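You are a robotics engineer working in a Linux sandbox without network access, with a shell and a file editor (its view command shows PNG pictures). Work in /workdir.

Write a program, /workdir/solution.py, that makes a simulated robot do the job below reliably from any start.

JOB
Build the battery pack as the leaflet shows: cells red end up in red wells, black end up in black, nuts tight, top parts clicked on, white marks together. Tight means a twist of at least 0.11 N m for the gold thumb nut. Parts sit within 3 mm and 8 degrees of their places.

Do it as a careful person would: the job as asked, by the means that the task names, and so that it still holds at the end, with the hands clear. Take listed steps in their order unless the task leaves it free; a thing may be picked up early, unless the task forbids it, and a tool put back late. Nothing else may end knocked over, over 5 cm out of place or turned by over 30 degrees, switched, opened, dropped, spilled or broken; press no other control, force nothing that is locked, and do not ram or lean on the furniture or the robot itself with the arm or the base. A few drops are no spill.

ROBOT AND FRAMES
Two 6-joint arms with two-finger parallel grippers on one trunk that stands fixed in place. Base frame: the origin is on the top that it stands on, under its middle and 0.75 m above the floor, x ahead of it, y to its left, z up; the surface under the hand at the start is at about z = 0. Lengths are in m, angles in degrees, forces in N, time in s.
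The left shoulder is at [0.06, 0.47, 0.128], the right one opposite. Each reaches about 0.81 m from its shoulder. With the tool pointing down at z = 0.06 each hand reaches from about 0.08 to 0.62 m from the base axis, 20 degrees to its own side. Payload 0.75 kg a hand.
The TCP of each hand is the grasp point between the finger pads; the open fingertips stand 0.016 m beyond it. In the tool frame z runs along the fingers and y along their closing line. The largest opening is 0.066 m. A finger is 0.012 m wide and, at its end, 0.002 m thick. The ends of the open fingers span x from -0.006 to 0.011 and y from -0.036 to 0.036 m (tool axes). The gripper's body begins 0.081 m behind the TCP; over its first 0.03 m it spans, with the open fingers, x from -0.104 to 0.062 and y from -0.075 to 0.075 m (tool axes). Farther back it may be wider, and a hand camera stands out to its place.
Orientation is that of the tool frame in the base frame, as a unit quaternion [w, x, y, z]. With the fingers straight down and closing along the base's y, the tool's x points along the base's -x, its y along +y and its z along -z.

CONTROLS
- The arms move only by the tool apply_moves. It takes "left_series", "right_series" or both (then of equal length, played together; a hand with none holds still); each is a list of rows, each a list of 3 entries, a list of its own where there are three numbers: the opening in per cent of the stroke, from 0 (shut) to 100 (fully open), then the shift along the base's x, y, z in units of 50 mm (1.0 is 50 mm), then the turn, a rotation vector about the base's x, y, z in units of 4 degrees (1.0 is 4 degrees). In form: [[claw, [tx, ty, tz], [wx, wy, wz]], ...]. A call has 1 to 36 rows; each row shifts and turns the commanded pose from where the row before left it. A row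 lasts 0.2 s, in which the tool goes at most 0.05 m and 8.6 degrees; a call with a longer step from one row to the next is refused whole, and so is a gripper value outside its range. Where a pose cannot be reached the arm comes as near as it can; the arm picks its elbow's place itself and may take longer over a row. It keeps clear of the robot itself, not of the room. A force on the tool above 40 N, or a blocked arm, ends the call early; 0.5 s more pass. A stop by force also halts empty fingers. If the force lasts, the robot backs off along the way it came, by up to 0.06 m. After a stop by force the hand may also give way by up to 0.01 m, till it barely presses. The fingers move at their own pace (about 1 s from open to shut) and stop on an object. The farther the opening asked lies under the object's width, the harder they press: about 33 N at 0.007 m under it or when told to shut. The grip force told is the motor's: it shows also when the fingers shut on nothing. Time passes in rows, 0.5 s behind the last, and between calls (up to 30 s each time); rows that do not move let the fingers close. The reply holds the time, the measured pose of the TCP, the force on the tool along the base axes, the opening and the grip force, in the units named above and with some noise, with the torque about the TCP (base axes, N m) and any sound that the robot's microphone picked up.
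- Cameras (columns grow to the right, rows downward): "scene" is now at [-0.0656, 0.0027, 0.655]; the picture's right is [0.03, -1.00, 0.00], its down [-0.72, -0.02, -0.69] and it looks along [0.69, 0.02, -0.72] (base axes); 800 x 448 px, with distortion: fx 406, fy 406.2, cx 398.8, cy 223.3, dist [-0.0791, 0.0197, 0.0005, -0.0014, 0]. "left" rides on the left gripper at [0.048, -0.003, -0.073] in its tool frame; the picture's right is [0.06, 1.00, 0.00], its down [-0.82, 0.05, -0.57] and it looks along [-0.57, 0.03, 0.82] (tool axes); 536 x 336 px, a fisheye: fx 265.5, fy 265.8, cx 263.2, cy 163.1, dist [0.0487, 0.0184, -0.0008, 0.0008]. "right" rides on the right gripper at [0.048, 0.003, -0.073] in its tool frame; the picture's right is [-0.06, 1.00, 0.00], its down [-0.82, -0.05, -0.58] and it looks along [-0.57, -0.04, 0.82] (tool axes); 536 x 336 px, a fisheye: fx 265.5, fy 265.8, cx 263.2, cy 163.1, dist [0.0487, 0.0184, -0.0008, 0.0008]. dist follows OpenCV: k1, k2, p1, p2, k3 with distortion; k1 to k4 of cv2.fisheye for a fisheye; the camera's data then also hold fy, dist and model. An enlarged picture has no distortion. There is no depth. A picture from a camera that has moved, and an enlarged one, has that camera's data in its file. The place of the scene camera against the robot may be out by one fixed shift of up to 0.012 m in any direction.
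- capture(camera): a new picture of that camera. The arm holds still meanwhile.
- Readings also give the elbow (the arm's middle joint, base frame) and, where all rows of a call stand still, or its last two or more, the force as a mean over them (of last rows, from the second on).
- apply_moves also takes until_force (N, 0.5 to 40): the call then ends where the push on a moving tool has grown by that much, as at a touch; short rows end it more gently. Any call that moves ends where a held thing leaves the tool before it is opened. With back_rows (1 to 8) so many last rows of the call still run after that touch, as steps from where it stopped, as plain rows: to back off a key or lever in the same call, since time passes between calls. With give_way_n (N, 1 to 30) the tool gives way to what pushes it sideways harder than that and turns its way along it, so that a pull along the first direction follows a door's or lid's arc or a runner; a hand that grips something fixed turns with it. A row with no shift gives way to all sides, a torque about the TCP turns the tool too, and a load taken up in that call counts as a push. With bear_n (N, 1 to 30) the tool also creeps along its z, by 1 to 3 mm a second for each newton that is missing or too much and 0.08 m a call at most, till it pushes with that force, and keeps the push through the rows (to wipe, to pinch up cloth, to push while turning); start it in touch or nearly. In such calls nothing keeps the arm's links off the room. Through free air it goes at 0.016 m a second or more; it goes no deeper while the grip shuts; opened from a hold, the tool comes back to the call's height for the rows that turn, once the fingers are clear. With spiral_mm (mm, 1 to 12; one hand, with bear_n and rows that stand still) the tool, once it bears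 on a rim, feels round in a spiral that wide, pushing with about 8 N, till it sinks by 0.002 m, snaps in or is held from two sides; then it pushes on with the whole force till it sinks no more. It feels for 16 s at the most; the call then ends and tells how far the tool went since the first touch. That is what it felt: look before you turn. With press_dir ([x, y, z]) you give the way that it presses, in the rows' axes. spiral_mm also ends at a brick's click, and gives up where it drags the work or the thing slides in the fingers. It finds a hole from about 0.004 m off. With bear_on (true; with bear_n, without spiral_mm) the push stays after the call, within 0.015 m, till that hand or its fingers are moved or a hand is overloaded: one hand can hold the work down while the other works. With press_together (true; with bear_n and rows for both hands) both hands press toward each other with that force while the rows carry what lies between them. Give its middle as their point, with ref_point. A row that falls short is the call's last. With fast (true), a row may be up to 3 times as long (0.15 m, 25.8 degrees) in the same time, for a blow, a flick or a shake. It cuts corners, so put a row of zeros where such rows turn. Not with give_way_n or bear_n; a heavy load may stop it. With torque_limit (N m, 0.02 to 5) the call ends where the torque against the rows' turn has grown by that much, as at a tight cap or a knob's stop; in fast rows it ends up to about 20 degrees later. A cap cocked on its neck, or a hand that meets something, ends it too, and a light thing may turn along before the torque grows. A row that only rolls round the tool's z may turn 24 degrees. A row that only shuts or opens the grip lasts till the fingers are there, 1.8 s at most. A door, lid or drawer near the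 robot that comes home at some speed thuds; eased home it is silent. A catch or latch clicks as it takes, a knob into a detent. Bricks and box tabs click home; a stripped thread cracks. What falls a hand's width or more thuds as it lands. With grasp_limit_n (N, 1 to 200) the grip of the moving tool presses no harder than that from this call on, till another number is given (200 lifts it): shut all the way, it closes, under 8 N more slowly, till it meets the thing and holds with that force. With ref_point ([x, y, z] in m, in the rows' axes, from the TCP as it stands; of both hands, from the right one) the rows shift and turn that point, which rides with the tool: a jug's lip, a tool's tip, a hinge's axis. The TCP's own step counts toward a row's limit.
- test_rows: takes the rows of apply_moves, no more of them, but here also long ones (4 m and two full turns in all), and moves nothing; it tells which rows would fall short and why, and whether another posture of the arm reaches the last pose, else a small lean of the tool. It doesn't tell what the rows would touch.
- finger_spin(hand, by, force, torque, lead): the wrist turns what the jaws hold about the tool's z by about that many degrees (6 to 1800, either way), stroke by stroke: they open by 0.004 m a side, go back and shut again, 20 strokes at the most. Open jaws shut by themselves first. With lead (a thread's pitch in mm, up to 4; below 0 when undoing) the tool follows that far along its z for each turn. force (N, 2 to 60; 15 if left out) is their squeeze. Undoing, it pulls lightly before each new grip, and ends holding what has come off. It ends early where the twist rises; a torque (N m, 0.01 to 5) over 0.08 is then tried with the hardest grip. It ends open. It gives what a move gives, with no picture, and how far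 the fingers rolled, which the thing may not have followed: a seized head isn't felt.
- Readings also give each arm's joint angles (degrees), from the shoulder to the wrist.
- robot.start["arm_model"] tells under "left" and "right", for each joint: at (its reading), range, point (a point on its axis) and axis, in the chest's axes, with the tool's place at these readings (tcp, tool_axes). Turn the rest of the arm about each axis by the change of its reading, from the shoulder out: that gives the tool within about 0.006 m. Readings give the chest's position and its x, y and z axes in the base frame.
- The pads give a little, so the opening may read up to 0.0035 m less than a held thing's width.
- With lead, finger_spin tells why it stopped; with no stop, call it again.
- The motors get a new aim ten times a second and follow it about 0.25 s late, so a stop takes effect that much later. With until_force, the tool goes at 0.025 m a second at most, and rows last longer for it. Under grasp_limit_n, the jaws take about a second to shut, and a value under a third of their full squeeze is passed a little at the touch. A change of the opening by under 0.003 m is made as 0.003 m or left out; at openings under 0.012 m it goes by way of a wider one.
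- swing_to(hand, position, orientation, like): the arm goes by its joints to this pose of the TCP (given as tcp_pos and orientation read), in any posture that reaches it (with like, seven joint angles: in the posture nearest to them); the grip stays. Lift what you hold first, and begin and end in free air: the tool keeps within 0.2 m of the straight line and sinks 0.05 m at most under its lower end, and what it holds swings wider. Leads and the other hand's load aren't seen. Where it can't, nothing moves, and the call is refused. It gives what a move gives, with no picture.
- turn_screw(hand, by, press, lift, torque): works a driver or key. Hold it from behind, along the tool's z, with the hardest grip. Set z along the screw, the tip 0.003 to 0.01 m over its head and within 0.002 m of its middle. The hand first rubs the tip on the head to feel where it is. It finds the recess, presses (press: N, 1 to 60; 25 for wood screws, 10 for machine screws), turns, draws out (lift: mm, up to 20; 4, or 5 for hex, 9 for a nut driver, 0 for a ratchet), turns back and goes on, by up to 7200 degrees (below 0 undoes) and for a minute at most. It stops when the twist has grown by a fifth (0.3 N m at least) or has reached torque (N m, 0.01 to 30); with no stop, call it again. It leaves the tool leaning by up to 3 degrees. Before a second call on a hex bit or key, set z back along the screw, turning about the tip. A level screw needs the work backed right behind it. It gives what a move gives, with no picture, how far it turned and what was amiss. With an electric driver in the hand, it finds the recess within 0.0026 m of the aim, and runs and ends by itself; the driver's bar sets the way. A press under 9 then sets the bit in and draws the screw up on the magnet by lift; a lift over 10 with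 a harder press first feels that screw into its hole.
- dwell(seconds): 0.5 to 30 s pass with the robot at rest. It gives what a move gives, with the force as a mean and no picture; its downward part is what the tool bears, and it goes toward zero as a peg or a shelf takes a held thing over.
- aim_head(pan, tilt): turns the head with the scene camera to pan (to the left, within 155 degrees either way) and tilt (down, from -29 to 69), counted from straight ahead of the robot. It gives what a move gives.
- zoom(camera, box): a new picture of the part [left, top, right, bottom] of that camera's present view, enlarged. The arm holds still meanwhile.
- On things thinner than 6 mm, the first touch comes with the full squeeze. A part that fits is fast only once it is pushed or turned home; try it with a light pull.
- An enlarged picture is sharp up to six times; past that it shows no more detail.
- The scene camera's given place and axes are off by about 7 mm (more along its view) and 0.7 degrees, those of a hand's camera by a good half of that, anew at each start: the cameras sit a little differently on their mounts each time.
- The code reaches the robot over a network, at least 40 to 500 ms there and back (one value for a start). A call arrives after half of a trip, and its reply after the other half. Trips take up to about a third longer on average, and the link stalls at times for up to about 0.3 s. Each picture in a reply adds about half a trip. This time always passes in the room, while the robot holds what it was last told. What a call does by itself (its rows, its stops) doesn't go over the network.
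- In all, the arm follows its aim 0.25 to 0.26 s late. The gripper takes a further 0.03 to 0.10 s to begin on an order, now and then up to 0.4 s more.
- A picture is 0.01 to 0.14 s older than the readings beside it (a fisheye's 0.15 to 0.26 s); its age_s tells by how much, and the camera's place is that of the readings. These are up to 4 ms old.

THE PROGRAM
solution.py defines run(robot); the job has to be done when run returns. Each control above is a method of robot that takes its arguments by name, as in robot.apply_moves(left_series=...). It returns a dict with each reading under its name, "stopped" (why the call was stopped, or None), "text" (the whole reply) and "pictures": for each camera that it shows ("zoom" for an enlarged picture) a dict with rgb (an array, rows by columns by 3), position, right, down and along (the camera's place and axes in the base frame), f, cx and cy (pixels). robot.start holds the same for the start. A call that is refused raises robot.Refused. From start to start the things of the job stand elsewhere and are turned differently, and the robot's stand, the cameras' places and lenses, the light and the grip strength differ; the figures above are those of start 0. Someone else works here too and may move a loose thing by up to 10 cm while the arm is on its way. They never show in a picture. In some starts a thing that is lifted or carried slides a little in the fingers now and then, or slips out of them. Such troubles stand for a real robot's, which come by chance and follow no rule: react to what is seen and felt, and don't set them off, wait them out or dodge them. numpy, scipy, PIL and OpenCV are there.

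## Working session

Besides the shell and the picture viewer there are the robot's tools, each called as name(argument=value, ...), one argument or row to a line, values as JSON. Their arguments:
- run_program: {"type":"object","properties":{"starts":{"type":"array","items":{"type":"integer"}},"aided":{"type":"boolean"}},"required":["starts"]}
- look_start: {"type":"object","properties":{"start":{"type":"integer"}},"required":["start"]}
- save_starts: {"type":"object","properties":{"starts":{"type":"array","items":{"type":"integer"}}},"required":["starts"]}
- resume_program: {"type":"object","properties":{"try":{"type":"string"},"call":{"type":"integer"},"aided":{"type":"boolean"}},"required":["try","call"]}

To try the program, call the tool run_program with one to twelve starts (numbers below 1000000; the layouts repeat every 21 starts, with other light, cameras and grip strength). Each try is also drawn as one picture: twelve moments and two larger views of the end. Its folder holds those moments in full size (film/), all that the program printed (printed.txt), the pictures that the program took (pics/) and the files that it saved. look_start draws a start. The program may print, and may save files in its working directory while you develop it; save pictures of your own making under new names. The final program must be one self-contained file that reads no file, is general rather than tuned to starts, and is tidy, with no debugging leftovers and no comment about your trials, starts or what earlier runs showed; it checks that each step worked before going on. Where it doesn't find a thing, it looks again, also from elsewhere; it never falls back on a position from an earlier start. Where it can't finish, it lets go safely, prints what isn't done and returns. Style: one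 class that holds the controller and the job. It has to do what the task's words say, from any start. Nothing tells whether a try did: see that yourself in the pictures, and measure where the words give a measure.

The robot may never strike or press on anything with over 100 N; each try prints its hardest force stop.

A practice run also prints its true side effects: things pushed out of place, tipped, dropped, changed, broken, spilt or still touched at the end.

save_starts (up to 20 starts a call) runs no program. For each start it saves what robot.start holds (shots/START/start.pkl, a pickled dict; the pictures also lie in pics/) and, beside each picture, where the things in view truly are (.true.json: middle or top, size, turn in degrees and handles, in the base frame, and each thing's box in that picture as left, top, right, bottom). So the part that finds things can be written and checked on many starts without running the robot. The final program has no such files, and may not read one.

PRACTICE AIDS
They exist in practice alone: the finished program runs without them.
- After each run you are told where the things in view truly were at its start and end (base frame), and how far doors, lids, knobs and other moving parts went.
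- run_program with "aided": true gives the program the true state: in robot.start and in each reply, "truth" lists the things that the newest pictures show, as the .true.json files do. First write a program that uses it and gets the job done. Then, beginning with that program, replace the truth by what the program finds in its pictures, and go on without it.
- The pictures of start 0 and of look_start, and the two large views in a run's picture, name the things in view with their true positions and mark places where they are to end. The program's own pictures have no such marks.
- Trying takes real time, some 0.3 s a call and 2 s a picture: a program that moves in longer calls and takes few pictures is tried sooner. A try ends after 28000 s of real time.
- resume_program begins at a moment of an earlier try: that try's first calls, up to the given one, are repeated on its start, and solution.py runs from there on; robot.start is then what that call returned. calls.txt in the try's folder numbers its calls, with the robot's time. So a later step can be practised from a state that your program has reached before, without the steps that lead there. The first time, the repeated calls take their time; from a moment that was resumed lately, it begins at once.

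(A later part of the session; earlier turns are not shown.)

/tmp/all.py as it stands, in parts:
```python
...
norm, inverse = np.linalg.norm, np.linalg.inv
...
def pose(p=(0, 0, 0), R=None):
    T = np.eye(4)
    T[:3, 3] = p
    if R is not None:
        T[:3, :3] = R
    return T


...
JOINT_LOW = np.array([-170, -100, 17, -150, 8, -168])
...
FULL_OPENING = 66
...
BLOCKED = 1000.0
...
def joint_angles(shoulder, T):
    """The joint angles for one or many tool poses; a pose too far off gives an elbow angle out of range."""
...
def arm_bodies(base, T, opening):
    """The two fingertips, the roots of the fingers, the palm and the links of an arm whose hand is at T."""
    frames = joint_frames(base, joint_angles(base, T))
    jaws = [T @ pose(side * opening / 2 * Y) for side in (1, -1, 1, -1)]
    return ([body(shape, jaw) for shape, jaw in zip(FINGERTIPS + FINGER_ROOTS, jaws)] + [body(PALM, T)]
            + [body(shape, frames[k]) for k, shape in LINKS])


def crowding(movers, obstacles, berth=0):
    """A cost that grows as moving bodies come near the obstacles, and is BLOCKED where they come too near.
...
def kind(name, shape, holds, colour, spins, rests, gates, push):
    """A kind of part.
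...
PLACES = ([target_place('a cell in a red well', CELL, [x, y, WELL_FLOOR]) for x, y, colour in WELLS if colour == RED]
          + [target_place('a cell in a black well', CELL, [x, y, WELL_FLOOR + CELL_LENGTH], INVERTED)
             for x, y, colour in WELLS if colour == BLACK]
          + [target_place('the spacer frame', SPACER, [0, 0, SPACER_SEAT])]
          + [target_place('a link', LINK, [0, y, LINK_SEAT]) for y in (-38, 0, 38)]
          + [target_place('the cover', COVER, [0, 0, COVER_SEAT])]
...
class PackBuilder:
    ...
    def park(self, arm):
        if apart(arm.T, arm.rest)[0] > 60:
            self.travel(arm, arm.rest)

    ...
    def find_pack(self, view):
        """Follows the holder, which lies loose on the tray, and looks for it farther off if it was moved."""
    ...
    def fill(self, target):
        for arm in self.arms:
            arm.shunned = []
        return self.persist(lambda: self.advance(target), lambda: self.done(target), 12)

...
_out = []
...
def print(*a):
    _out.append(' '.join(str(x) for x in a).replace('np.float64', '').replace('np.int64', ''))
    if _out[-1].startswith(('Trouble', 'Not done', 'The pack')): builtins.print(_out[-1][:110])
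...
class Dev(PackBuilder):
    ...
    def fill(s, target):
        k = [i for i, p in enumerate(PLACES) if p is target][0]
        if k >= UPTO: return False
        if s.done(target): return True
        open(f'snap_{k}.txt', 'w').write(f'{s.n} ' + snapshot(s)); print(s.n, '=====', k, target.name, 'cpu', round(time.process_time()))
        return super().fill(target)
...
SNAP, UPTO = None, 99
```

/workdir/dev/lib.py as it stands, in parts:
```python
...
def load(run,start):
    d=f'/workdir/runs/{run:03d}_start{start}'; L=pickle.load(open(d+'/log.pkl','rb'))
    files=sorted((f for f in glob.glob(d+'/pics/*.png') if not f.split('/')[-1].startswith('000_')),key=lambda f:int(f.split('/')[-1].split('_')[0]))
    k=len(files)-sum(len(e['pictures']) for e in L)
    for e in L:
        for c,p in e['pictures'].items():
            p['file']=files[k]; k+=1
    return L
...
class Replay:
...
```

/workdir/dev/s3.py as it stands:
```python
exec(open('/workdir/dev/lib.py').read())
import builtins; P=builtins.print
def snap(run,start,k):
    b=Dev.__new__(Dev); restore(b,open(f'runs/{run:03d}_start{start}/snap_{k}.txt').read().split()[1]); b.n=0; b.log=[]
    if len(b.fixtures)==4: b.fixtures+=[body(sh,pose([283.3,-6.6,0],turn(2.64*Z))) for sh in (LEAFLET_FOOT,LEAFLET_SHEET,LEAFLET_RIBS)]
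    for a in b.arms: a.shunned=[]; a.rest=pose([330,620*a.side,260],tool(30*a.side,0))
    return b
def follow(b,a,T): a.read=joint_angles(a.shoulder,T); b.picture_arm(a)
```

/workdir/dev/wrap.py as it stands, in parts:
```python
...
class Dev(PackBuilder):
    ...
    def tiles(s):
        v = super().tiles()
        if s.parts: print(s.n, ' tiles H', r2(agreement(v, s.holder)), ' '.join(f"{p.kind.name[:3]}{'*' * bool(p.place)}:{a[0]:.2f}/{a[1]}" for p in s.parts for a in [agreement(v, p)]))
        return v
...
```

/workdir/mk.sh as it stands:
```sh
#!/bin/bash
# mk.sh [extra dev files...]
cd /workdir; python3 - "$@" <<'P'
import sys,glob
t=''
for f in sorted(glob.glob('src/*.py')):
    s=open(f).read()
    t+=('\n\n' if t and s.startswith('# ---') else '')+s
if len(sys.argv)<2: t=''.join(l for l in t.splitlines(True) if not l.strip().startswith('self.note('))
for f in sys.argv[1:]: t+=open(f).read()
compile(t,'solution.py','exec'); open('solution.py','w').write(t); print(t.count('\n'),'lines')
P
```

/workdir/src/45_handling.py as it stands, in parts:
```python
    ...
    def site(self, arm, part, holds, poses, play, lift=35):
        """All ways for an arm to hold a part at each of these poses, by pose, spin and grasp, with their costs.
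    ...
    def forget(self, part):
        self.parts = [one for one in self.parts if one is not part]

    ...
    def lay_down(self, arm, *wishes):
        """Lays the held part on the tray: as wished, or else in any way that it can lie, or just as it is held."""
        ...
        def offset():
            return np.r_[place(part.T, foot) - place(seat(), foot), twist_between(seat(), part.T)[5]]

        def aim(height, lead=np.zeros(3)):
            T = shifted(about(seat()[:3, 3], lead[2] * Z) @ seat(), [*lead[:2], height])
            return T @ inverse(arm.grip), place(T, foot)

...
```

```bash
cd /workdir; export OMP_NUM_THREADS=1 OPENBLAS_NUM_THREADS=1; python3 - <<'E'
import pickle, numpy as np
np.set_printoptions(precision=1, suppress=True, linewidth=200)
for d,a,r in (('029_start53','left',range(664,676)),('029_start36','right',range(1196,1207)),('029_start30','left',range(1402,1410))):
  L=pickle.load(open(f'runs/{d}/log.pkl','rb'))
  for n in r:
    e=L[n-1]
    if e['control']=='apply_moves': print(n,'>'.join(e['who'][-5:-2]), np.array(e.get(a+'_tcp_pos',[0]))*1000, e.get(a+'_wrist_force'), 'aim',e['pre'][a]['aim'],'read',e['post'][a]['read'])
E
awk '$1>=640 && $1<=680' runs/029_start53/dev.txt | cut -c1-170
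```

```text
664 pick>settle>nudge [674.3 146.3  47.6] [1.0, -0.8, -0.4] aim [-28.2  61.3  28.6   2.1  58.8 -16.1] read [-28.2  61.2  29.    1.5  58.9 -15.7]
665 bring>pick>nudge [678.4 146.4  47.5] [-9.9, 4.4, 1.5] aim [-28.2  62.4  29.    2.   57.7 -16.2] read [-28.2  61.3  29.4   2.3  57.3 -16.3]
666 pick>settle>nudge [675.8 147.5  34.5] [-22.4, 12.2, -0.8] aim [-28.2  62.2  29.4   2.   57.5 -16.1] read [-28.2  62.   30.    2.3  57.2 -16.3]
667 pick>settle>nudge [676.1 147.3  34.7] [-11.8, 6.4, -0.6] aim [-28.2  62.   29.8   2.1  57.2 -16.1] read [-28.2  62.1  29.7   2.1  57.4 -16.2]
668 pick>settle>nudge [675.8 146.6  30.6] [19.7, -11.0, 3.2] aim [-28.2  62.1  29.5   2.   57.4 -16. ] read [-28.2  62.2  30.3   2.   56.6 -15.9]
669 pick>close_on>set_jaws [675.8 146.9  30.5] [3.2, -1.7, 0.2] aim [-28.2  62.2  30.3   2.   56.6 -15.9] read [-28.2  62.1  30.5   1.9  56.5 -15.9]
670 pick>close_on>set_jaws [675.  145.2  30.7] [-15.2, 8.6, -1.2] aim [-28.2  62.2  30.3   2.   56.6 -15.9] read [-28.3  62.   30.6   1.9  56.4 -15.9]
671 pick>rise>glide [675.5 143.9  71.1] [-15.0, 8.0, -0.9] aim [-28.2  62.5  23.3   1.8  63.3 -15.6] read [-28.3  63.6  19.8   1.4  65.5 -15.5]
672 lift_off>rise>glide [665.4 149.4  95.5] [21.5, -12.1, -1.0] aim [-28.3  72.5  -4.6   1.1  81.  -14.8] read [-28.3  56.2  29.7   1.7  63.  -15.6]
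673 recover>park>travel [338.4 622.2 261.7] [9.7, 4.8, 3.5] aim [29.3 -8.  92.8 -1.1 95.  -2.8] read [29.3 -7.7 92.3 -0.9 95.4 -2.4]
1196 pick>settle>nudge [589.  -47.4  31.4] [-18.7, -10.7, -1.0] aim [ 31.6  63.   29.6  27.3  64.3 133.2] read [ 31.5  63.4  29.1  27.4  65.  133.3]
1197 bring>pick>nudge [591.4 -44.6  27.7] [-21.3, -13.4, 0.8] aim [ 31.6  64.1  29.1  27.4  63.8 133. ] read [ 31.7  64.3  28.1  27.1  64.3 133.3]
1198 pick>settle>nudge [592.1 -45.4  25.5] [5.4, 2.5, 2.7] aim [ 31.7  64.5  28.1  26.8  64.4 133.5] read [ 31.7  64.5  28.   26.8  64.2 133.5]
1199 pick>settle>nudge [590.9 -45.5  24.6] [-23.9, -14.2, -0.5] aim [ 31.7  64.6  28.   26.8  64.5 133.5] read [ 31.7  64.6  28.   27.   64.6 133.6]
1200 pick>settle>nudge [590.7 -45.8  23.9] [9.7, 5.4, 1.9] aim [ 31.7  64.6  28.   26.9  64.6 133.5] read [ 31.7  64.6  28.1  26.9  64.6 133.6]
1201 pick>close_on>set_jaws [595.8 -49.7  29.3] [-14.3, -10.0, 2.4] aim [ 31.7  64.6  28.1  26.9  64.6 133.6] read [ 31.2  64.1  28.4  27.2  64.1 133. ]
1202 pick>close_on>set_jaws [595.7 -49.2  28.7] [14.6, 7.8, 1.1] aim [ 31.7  64.6  28.1  26.9  64.6 133.6] read [ 31.2  64.   28.7  27.4  63.8 132.9]
1203 pick>rise>glide [587.7 -46.9  36.1] [10.7, 6.4, -4.9] aim [ 31.7  64.6  22.5  25.8  69.6 136.2] read [ 31.8  63.9  26.9  26.4  67.  134.9]
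1204 lift_off>rise>glide [586.4 -46.9  87.3] [-4.6, -1.9, 1.3] aim [ 31.8  68.3  11.4  24.8  77.1 139.7] read [ 31.8  66.9  11.2  24.8  78.  140. ]
1205 recover>park>travel [590.1 -54.7  91.6] [-3.6, -1.7, 0.8] aim [-28.9  -9.8  95.    1.5  95.7   3.4] read [ 31.1  65.1  13.9  24.7  77.4 138.2]
1206 recover>park>travel [590.6 -54.8  92.7] [-2.6, -1.4, 0.9] aim [ 31.1  65.1  13.9  24.7  77.4 138.2] read [ 31.1  64.4  15.1  24.7  76.7 137.8]
1402 pick>settle>nudge [597.2 415.8  41.1] [-23.4, 5.7, -0.6] aim [-12.4  61.8  27.2  19.  107.7  48.9] read [-12.4  62.   26.8  19.  107.5  48.8]
1403 bring>pick>nudge [597.8 416.3  33.3] [0.1, -1.0, 3.3] aim [-12.4  63.2  26.8  19.  107.   48.6] read [-12.3  61.8  28.5  18.8 105.8  48.2]
1404 pick>settle>nudge [595.2 416.6  26.7] [-2.6, 0.5, 1.5] aim [-12.3  62.3  28.5  18.7 106.   48.4] read [-12.3  63.   27.8  18.8 106.7  48.6]
1405 pick>settle>nudge [595.  416.4  24.8] [23.3, -6.0, 5.1] aim [-12.3  63.   27.2  18.8 106.9  48.5] read [-12.2  62.9  28.3  18.6 106.3  48.1]
1406 pick>settle>nudge [596.  416.3  26.7] [-10.6, 2.9, -1.4] aim [-12.2  62.9  27.4  18.6 106.8  48.5] read [-12.3  63.3  27.1  18.7 106.9  49. ]
1407 pick>close_on>set_jaws [596.5 416.1  30.6] [-4.1, 0.5, 1.3] aim [-12.3  63.3  27.1  18.7 106.9  49. ] read [-12.3  63.2  26.6  18.8 107.4  48.9]
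1408 pick>rise>glide [596.  416.3  58.5] [-11.3, 3.1, -1.6] aim [-12.3  65.   17.7  19.5 114.4  51.3] read [-12.3  64.4  18.7  19.6 113.6  51. ]
1409 bring>insert>travel [467.4  37.8 188. ] [-1.6, 1.3, 2.7] aim [-62.2  29.5  80.1  74.4  56.1 -96.7] read [-62.3  28.7  80.   74.5  56.  -96.9]
640     feel [-0.01  0.46  4.2 ] [-0.09  0.37  0.17] F [0.4, 0.5, 3.6] open 33.0
642   look l [-0.2   0.14 -0.07 -0.02 -0.03 -0.01] link 0.61 [-0.04, 0.03, -0.15, 0.2, -0.28, 0.21] H [  0.69 414.  ] [-0.01 -0.02 -0.03]
642     looked [0.64 1.06 3.82] [0.39 0.07 0.2 ] F [0.4, 0.5, 3.6] open 33.0
643     down [ 0.25 -0.77  1.04] [-0.37  0.01 -0.17] F [2.6, -1.1, 5.4] open 33.0
644     bear [ 0.27  0.79  1.56 -0.47 -0.01 -0.42] [-2.97, 2.1, 12.5]
646     pushed [ 0.56 -0.47  0.84] [-0.37  0.07 -0.02] F [-4.5, 3.5, 4.0] open 33.0
650   look l [-0.04 -0.34 -0.49  0.04 -0.05  0.06] link 0.67 [-0.05, 0.63, -0.79, -0.59, -0.27, -0.13] H [  0.73 487.  ] [-0.07 -0.03  0.02]
650   miss [0.66 0.04 0.99] holder [-15.16   4.74  11.34]
650 ===== 9 a link cpu 162
653  tiles H [  0.79 258.  ] cov:0.62/443 cel*:0.53/13 cel*:0.86/12 cel*:0.54/55 cel*:0.00/0 spa*:0.52/319 lin*:0.68/69 cel*:0.62/14 cel*:0.00/1 nut:0.71/33 lin*:0.76/81 
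653 plan 14.6 [('left', 38, 12, [-28, 54, 48, 3, 40, -9]), ('left', 40, 12, [-53, 40, 62, 40, 64, -77])]
656   look l [-0.13 -0.14 -0.28  0.04 -0.03 -0.04] link 0.85 [-2.19, 1.19, -0.3, 1.16, 6.26, 5.83] H [ 0.66 98.  ] [ 0.44  0.06 -0.17]
661   look l [-0.22  0.07 -0.26  0.02 -0.05 -0.03] link 0.87 [0.11, -0.02, -0.01, 0.32, -0.06, -0.15] H [  0.73 127.  ] [ 0.01  0.02 -0.21]
676  tiles H [  0.77 267.  ] cov:0.62/443 cel*:0.72/34 cel*:0.86/12 cel*:0.60/51 cel*:0.00/0 spa*:0.51/314 lin*:0.74/85 cel*:0.81/14 cel*:0.00/2 nut:0.74/33 lin*:0.75/77 
676 plan 17.2 [('left', 36, 12, [-29, 54, 49, 8, 42, 161]), ('left', 45, 12, [-54, 39, 67, 47, 62, 96])]
679   look l [-0.03  0.08  0.08 -0.02 -0.04 -0.04] link 0.82 [0.26, 0.54, -0.41, -0.12, 0.03, -0.48] H [  0.68 100.  ] [ 0.28  0.07 -0.33]
```

```bash
cd /workdir; export OMP_NUM_THREADS=1 OPENBLAS_NUM_THREADS=1; cp -r src /tmp/src_bak8; ./mk.sh dev/wrap.py; (time python3 dev/p3.py 0 1 2 3 5 7 9 12 > /tmp/p_before.txt) 2>&1 | grep real; python3 - <<'E'
import sys; sys.path.append('/workdir/dev'); from ed import sub
sub('20_arm','''    """The joint readings at which a hand truly is at a pose."""
    wanted = joint_angles(arm.base, T)
    read = wanted - arm.errors[:6]
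    for _ in range(2):
''','''    """The joint readings at which a hand truly is at a pose, or about as near to it as the arm reaches."""
    wanted = joint_angles(arm.base, T)
    read = wanted - arm.errors[:6]
    for _ in range(2 if wanted[2] > JOINT_LOW[2] else 0):
''')
sub('45_handling','''        opening = min(site.holds[index[2]].span + site.play, FULL_OPENING)
''','''        span = site.holds[index[2]].span
        opening = min(span + site.play, FULL_OPENING)
''')
sub('45_handling','''        if not arm.held:
            near += crowding(''','''        closing = [tip for gap in (span + 1, (span + opening) / 2) for tip in arm_bodies(arm.base, T, gap)[:2]]
        if crowding(closing, site.obstacles) >= BLOCKED:
            return BLOCKED
        if not arm.held:
            near += crowding(''')
sub('45_handling','''            ahead = [gate for gate in gates if max(heights.mean(), heights.max() - 1) > gate - margin]
''','''            height = max(heights.mean(), heights.max() - 1) if norm(offset()[:2]) < 6 else np.inf
            ahead = [gate for gate in gates if height > gate - margin]
''')
sub('45_handling','''                raise RuntimeError(f'the {part.kind.name} does not go into its place')
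''','''                raise RuntimeError(f'the {part.kind.name} does not go into its place')
            if joint_angles(arm.base, aim(gate + 9)[0])[2] < JOINT_LOW[2] + 3:
                raise RuntimeError(f'the {part.kind.name} has turned too far in the fingers')
''')
sub('50_job','''        """Frees both hands and takes them out of the way."""''','''        """Frees both hands and takes them out of the way; a part that had to be laid down is to be found afresh."""''')
sub('50_job','''            if arm.held:
                self.find_pack(self.tiles()[0])
                self.lay_down(arm)
            self.park(arm)
''','''            if part := arm.held:
                self.find_pack(self.tiles()[0])
                self.lay_down(arm)
            self.park(arm)
            self.forget(part)
''')
sub('50_job','''        except (RuntimeError, ValueError, cv2.error, self.robot.Refused) as trouble:''','''        except Exception as trouble:''')
E
./mk.sh dev/wrap.py; (time python3 dev/p3.py 0 1 2 3 5 7 9 12 > /tmp/p_after.txt) 2>&1 | grep real; paste -d'\n' /tmp/p_before.txt /tmp/p_after.txt | cut -c1-260; cat dev/lib.py
```

```text
2184 lines
real	3m47.568s
2192 lines
real	3m52.786s
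0 457 69 pin 36 q3=96 c=0.0 | arc l165/165 lean 0 9s | pin 36 q3=108 c=0.0 | arc r142/142 lean 25 5s
0 457 69 pin 36 q3=96 c=0.0 | arc l165/165 lean 0 9s | pin 36 q3=108 c=0.0 | arc r142/142 lean 25 5s
1 549 -7 cell [13 r27/18 r30/18 l25/18 l25/18] 12s | link [23 l37/32 l35/32 l45/32 l45/32] 1s | cover [30 l19/56 l15/56 l40/56 l40/56] 7s | pin 36 q3=81 c=0.0 | arc l120/120 lean 35 4s | pin 36 q3=89 c=0.0 | arc r98/98 lean 45 2s
1 549 -7 cell [13 r27/18 r30/18 l25/18 l25/18] 13s | link [23 l37/32 l35/32 l45/32 l45/32] 2s | cover [30 l19/56 l15/56 l40/56 l40/56] 8s | pin 36 q3=81 c=0.0 | arc l120/120 lean 35 4s | pin 36 q3=89 c=0.0 | arc r98/98 lean 45 2s
2 440 123 pin 36 q3=97 c=0.0 | arc l165/165 lean 0 10s | pin 36 q3=103 c=0.0 | arc r142/142 lean 25 5s
2 440 123 pin 36 q3=97 c=0.0 | arc l165/165 lean 0 9s | pin 36 q3=103 c=0.0 | arc r142/142 lean 25 5s
3 431 -47 pin 36 q3=97 c=0.0 | arc l165/165 lean 0 9s | pin 36 q3=104 c=0.0 | arc r142/142 lean 25 5s | modul [16 l5/25 l5/25 l30/25 l30/25] 1s
3 431 -47 pin 36 q3=97 c=0.0 | arc l165/165 lean 0 9s | pin 36 q3=104 c=0.0 | arc r142/142 lean 25 5s | modul [16 l5/25 l5/25 l30/25 l30/25] 1s
5 432 76 pin 36 q3=96 c=0.0 | arc l165/165 lean 0 9s | pin 36 q3=107 c=0.0 | arc r142/142 lean 30 5s | modul [20 l16/25 l15/25 l35/25 l35/25] 3s
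5 432 76 pin 36 q3=96 c=0.0 | arc l165/165 lean 0 9s | pin 36 q3=107 c=0.0 | arc r142/142 lean 30 5s | modul [20 l16/25 l15/25 l35/25 l35/25] 4s
7 545 -30 cell [14 r26/18 r30/18 l25/18 l25/18] 12s | pin 36 q3=80 c=0.1 | arc l120/120 lean 35 4s | pin 36 q3=89 c=0.0 | arc r98/98 lean 45 2s | modul [31 l45/25 l44/25 l45/25 l45/25] 3s
7 545 -30 cell [14 r26/18 r30/18 l25/18 l25/18] 13s | pin 36 q3=80 c=0.1 | arc l120/120 lean 35 4s | pin 36 q3=89 c=0.0 | arc r98/98 lean 45 2s | modul [31 l45/25 l44/25 l45/25 l45/25] 3s
import glob,pickle,sys,time,json
import subprocess
_t=''.join(open(f).read() for f in sorted(glob.glob('/workdir/src/*.py')))+open('/workdir/dev/wrap.py').read()
open('/tmp/all.py','w').write(_t); exec(compile(_t,'/tmp/all.py','exec'))
_logprint=print
del print
np.set_printoptions(precision=2,suppress=True,linewidth=190)
sys.path.append('/workdir'); from mont import mont
def load(run,start):
    d=f'/workdir/runs/{run:03d}_start{start}'; L=pickle.load(open(d+'/log.pkl','rb'))
    files=sorted((f for f in glob.glob(d+'/pics/*.png') if not f.split('/')[-1].startswith('000_')),key=lambda f:int(f.split('/')[-1].split('_')[0]))
    k=len(files)-sum(len(e['pictures']) for e in L)
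    for e in L:
        for c,p in e['pictures'].items():
            p['file']=files[k]; k+=1
    return L
def draw(view,bodies=None,scale=1,allpts=False):
    im=np.clip(view.rgb[...,::-1],0,255).astype(np.uint8); im=cv2.resize(im,None,fx=scale,fy=scale,interpolation=cv2.INTER_CUBIC)
    for b in (view.scene if bodies is None else bodies):
        loc=b.shape.points if allpts else visible_edges(view,b).local
        for p in project(view,place(b.T,loc)):
            cv2.circle(im,tuple(int(round(16*((v+.5)*scale-.5))) for v in np.clip(p,-1e3,1e4)),10,(255,0,255),-1,cv2.LINE_AA,4)
    return im

_build0=Dev.build
class End(BaseException): pass
class Replay:
    class Refused(Exception): pass
    def __init__(s,run,start,upto=10**9):
        s.L=load(run,start); s.k=0; s.upto=upto; s.start=pickle.load(open(f'/workdir/runs/{run:03d}_start{start}/start.pkl','rb'))
    def __getattr__(s,name):
        def f(**kw):
            if s.k>=min(len(s.L),s.upto): raise End
            e=s.L[s.k]
            if e['control']!=name or e['args'].get('camera')!=kw.get('camera'):
                print('diverged at',s.k+1,e['control'],name); raise End
            s.k+=1; return {**e,'pictures':{c:{**p,'rgb':cv2.imread(p['file'])[...,::-1].copy()} for c,p in e['pictures'].items()}}
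        return f
def replay(run,start,upto=10**9,cls=None):
    globals().update(SNAP=None,UPTO=99); Dev.build=_build0
    exec(open(f'/workdir/runs/{run:03d}_start{start}/solution.py').read().split('SNAP, UPTO = None, 99')[1],globals())
    b=(cls or Dev)(Replay(run,start,upto))
    globals()['print']=_logprint
    try: b.build()
    except End: pass
    except RuntimeError as e: _logprint('RuntimeError',e)
    finally: del globals()['print']
    return b

def replay_from(run,start,k,upto=10**9,cls=None,own=False):
    """replay from snapshot k; own: with the run's own solution.py"""
    n,t=open(f'/workdir/runs/{run:03d}_start{start}/snap_{k}.txt').read().split()
    R=Replay(run,start,upto); R.k=int(n); R.start={**R.start,'t':100}
    globals().update(SNAP=t,UPTO=99); b=(cls or Dev)(R); b.n=int(n); globals()['print']=_logprint
    import os; cwd=os.getcwd(); os.chdir('/tmp')
    try:
        for tg in PLACES[k:]: b.fill(tg)
    except End: pass
    finally: del globals()['print']; os.chdir(cwd)
    return b
```

```bash
cd /workdir; export OMP_NUM_THREADS=1 OPENBLAS_NUM_THREADS=1; cat > /tmp/t1.py <<'E'
exec(open('/workdir/dev/lib.py').read())
import builtins
class R2(Replay):
    extra=0
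    def __getattr__(s,name):
        f=Replay.__getattr__(s,name)
        def g(**kw):
            if s.k<len(s.L): return f(**kw)
            R2.extra+=1
            if R2.extra>60: raise End
            e=[e for e in s.L if e['control']==name and e['args'].get('camera')==kw.get('camera')][-1]
            e={**e,'pictures':{c:{**p,'rgb':cv2.imread(p['file'])[...,::-1].copy()} for c,p in e['pictures'].items()}}
            if R2.extra==int(sys.argv[1]): e['heard']='a click'
            return e
        return g
n,t=open('runs/030_start20/snap_13.txt').read().split()
R=R2(30,20); R.k=int(n); R.start={**R.start,'t':100}
SNAP=t; UPTO=99; b=Dev(R); b.n=int(n); print=_logprint
import os; os.chdir('/tmp')
try: b.fill(PLACES[13])
except End: pass
builtins.print('\n'.join(l[:150] for l in _out[-32:]))
E
python3 /tmp/t1.py 7; python3 /tmp/t1.py 100 | tail -22
```

```text
1169 ===== 13 the balance module cpu 0
1172  tiles H [  0.75 111.  ] cel*:0.47/13 cel*:0.00/0 cel*:0.00/0 cel*:0.00/0 spa*:0.22/129 lin*:0.43/33 mod:0.44/80 cel*:0.44/14 cel*:0.00/0 nut*:0.
1172 plan 10.6 [('left', 35, 40, [-32, 11, 125, -57, 28, 91]), ('left', 35, 40, [-60, 41, 53, 33, 72, -71])]
1177   look l [-0.06 -0.18 -0.26 -0.01 -0.01 -0.17] module 0.79 [-0.16, -0.85, 0.46, -0.2, 0.36, -0.1] H [  0.76 269.  ] [0.05 0.03 0.16]
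1183   look l [ 0.31 -0.01  0.13  0.01  0.01 -0.07] module 0.75 [0.01, -0.21, 0.09, -0.84, -0.29, 0.11] H [  0.75 267.  ] [ 0.02 -0.03 -0.03]
1193   look l [-0.49  0.11  0.05  0.09 -0.05  0.08] module 0.6 [-0.5, 0.37, 1.52, 0.3, -0.51, 0.29] H [  0.65 496.  ] [-0.02  0.01 -0.23]
1200   look l [ 0.16  0.02 -0.51  0.03 -0.2   0.01] module 0.48 [0.09, -0.06, -0.04, -0.21, 0.17, -0.03] H [  0.7 427. ] [-0.03 -0.02  0.07]
1200     looked [0.37 0.7  7.44] [0.59 0.34 0.24] F [-9.1, 16.3, -2.9] open 38.7
1204     feel [1.52 0.29 4.47] [0.48 0.23 0.56] F [-5.8, 8.4, 0.9] open 38.7
1205     feel [ 0.52 -0.43  3.74] [0.29 0.48 0.38] F [-0.1, 0.3, 3.5] open 38.7
1206     feel [0.65 0.49 2.77] [ 0.66  1.08 -0.09] F [-2.4, 4.9, 1.4] open 38.7
1209   look l [ 0.38 -0.11 -0.17 -0.04 -0.04  0.06] module 0.52 [0.04, -0.04, -0.07, -0.19, 0.04, -0.1] H [  0.72 407.  ] [-0.01 -0.02  0.03]
1209     looked [1.09 0.36 2.37] [0.68 1.05 0.16] F [-2.2, 4.6, 0.7] open 38.7
1211     bear [ 1.23 -0.29  0.21  0.07 -0.16 -0.06] None
1212     bear [ 1.23 -1.59  1.    0.07 -0.16 -0.06] None
1213     bear [ 2.13  0.78  1.    0.07 -0.16 -1.06] None
1214     bear [ 0.32  0.49  1.    0.06 -0.16  0.94] None
1215     bear [ 1.23 -0.29  1.    0.07 -0.16 -0.06] None
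1216     bear [ 1.23 -1.59  1.    0.07 -0.16 -0.06] None
1217     bear [ 2.13  0.78  1.    0.07 -0.16 -1.06] None
1218     pushed [ 1.29 -0.26  0.62] [ 0.06 -0.15 -0.07] F [11.7, -19.9, 2.9] open 38.7
1223   look l [ 0.09  0.08 -0.09 -0.02 -0.04  0.03] module 0.08 [0.04, -0.02, 0.07, 0.06, 0.03, 0.03] H [  0.72 400.  ] [ 0.01 -0.    0.01]
1223   miss [0.06 0.05 0.05] holder [2.5  0.58 3.08]
1226   miss [ 0.03 -0.01  0.04] holder [2.5  0.58 3.08]
1229  tiles H [  0.74 642.  ] cel*:0.64/45 cel*:0.51/57 cel*:0.00/0 cel*:0.00/0 spa*:0.29/543 lin*:0.37/144 cel*:0.44/60 cel*:0.00/0 nut*:0.00/0 cov*:
1236  tiles H [  0.74 642.  ] cel*:0.64/45 cel*:0.51/57 cel*:0.00/0 cel*:0.00/0 spa*:0.28/543 lin*:0.37/144 cel*:0.44/60 cel*:0.00/0 nut*:0.00/0 cov*:
1240   guess [(0.0, [0.0, 0.0, 0.0]), (0.0, [0.0, 2.65, 0.0]), (0.0, [0.0, 5.3, 0.0])]
1228     bear [ 1.31 -1.6   1.    0.02 -0.12 -0.04] None
1229     bear [ 2.22  0.76  1.    0.03 -0.12 -1.04] None
1230     bear [ 0.4   0.48  1.    0.02 -0.12  0.96] None
1231     bear [ 1.31 -0.3   1.    0.02 -0.12 -0.04] None
1232     bear [ 1.31 -1.6   1.    0.02 -0.12 -0.04] None
1233     bear [ 2.22  0.76  1.    0.03 -0.12 -1.04] None
1234     bear [ 0.4   0.48  1.    0.02 -0.12  0.96] None
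1235     bear [ 1.31 -0.3   1.    0.02 -0.12 -0.04] None
1236     bear [ 1.31 -0.3   1.    0.02 -0.12 -0.04] None
1237     bear [ 1.31 -0.3   1.    0.02 -0.12 -0.04] None
1238     pushed [ 1.35 -0.29  0.54] [ 0.02 -0.11 -0.05] F [11.7, -19.9, 2.9] open 38.7
1241   look l [ 0.06  0.04 -0.07 -0.01 -0.02  0.03] module 0.5 [0.04, -0.01, -0.07, 0.02, 0.01, 0.0] H [  0.73 403.  ] [ 0.   -0.    0.01]
1241     looked [1.17 0.34 2.28] [0.6  1.06 0.16] F [-2.2, 4.6, 0.7] open 38.7
1246   look l [ 0.05  0.03 -0.07 -0.01 -0.02  0.02] module 0.51 [-0.13, -0.02, 0.08, -0.03, -0.01, -0.01] H [  0.72 405.  ] [-0. -0.  0.]
1246   miss [1.21 2.35 1.18] holder [2.5  0.58 3.09]
1249  tiles H [  0.74 660.  ] cel*:0.64/45 cel*:0.51/57 cel*:0.00/0 cel*:0.00/0 spa*:0.35/639 lin*:0.37/144 mod*:0.00/0 cel*:0.44/60 cel*:0.00/0 nut*:
1249 touch right 30 [53. 32. 66. -5. 53. 10.]
Trouble: no clear way for the right arm.
1255  tiles H [  0.73 639.  ] cel*:0.64/45 cel*:0.54/54 cel*:0.00/0 cel*:0.00/0 spa*:0.28/546 lin*:0.37/144 mod*:0.00/0 cel*:0.44/60 cel*:0.00/0 nut*:
1255 touch left 30 [-51.  31.  67.   4.  52.  -7.]
1259   look l [ 0.04  0.02 -0.06 -0.01 -0.01  0.02] module 0.5 [-0.04, 0.0, 0.01, -0.02, -0.0, 0.01] H [  0.72 405.  ] [-0.02  0.01  0.01]
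1266   look l [ 0.03  0.01 -0.05 -0.01 -0.01  0.02] module 0.51 [-0.02, -0.0, 0.01, -0.01, -0.0, 0.0] H [  0.73 405.  ] [0. 0. 0.]
```

```bash
cd /workdir; ./mk.sh dev/wrap.py
```

```text
2192 lines
```

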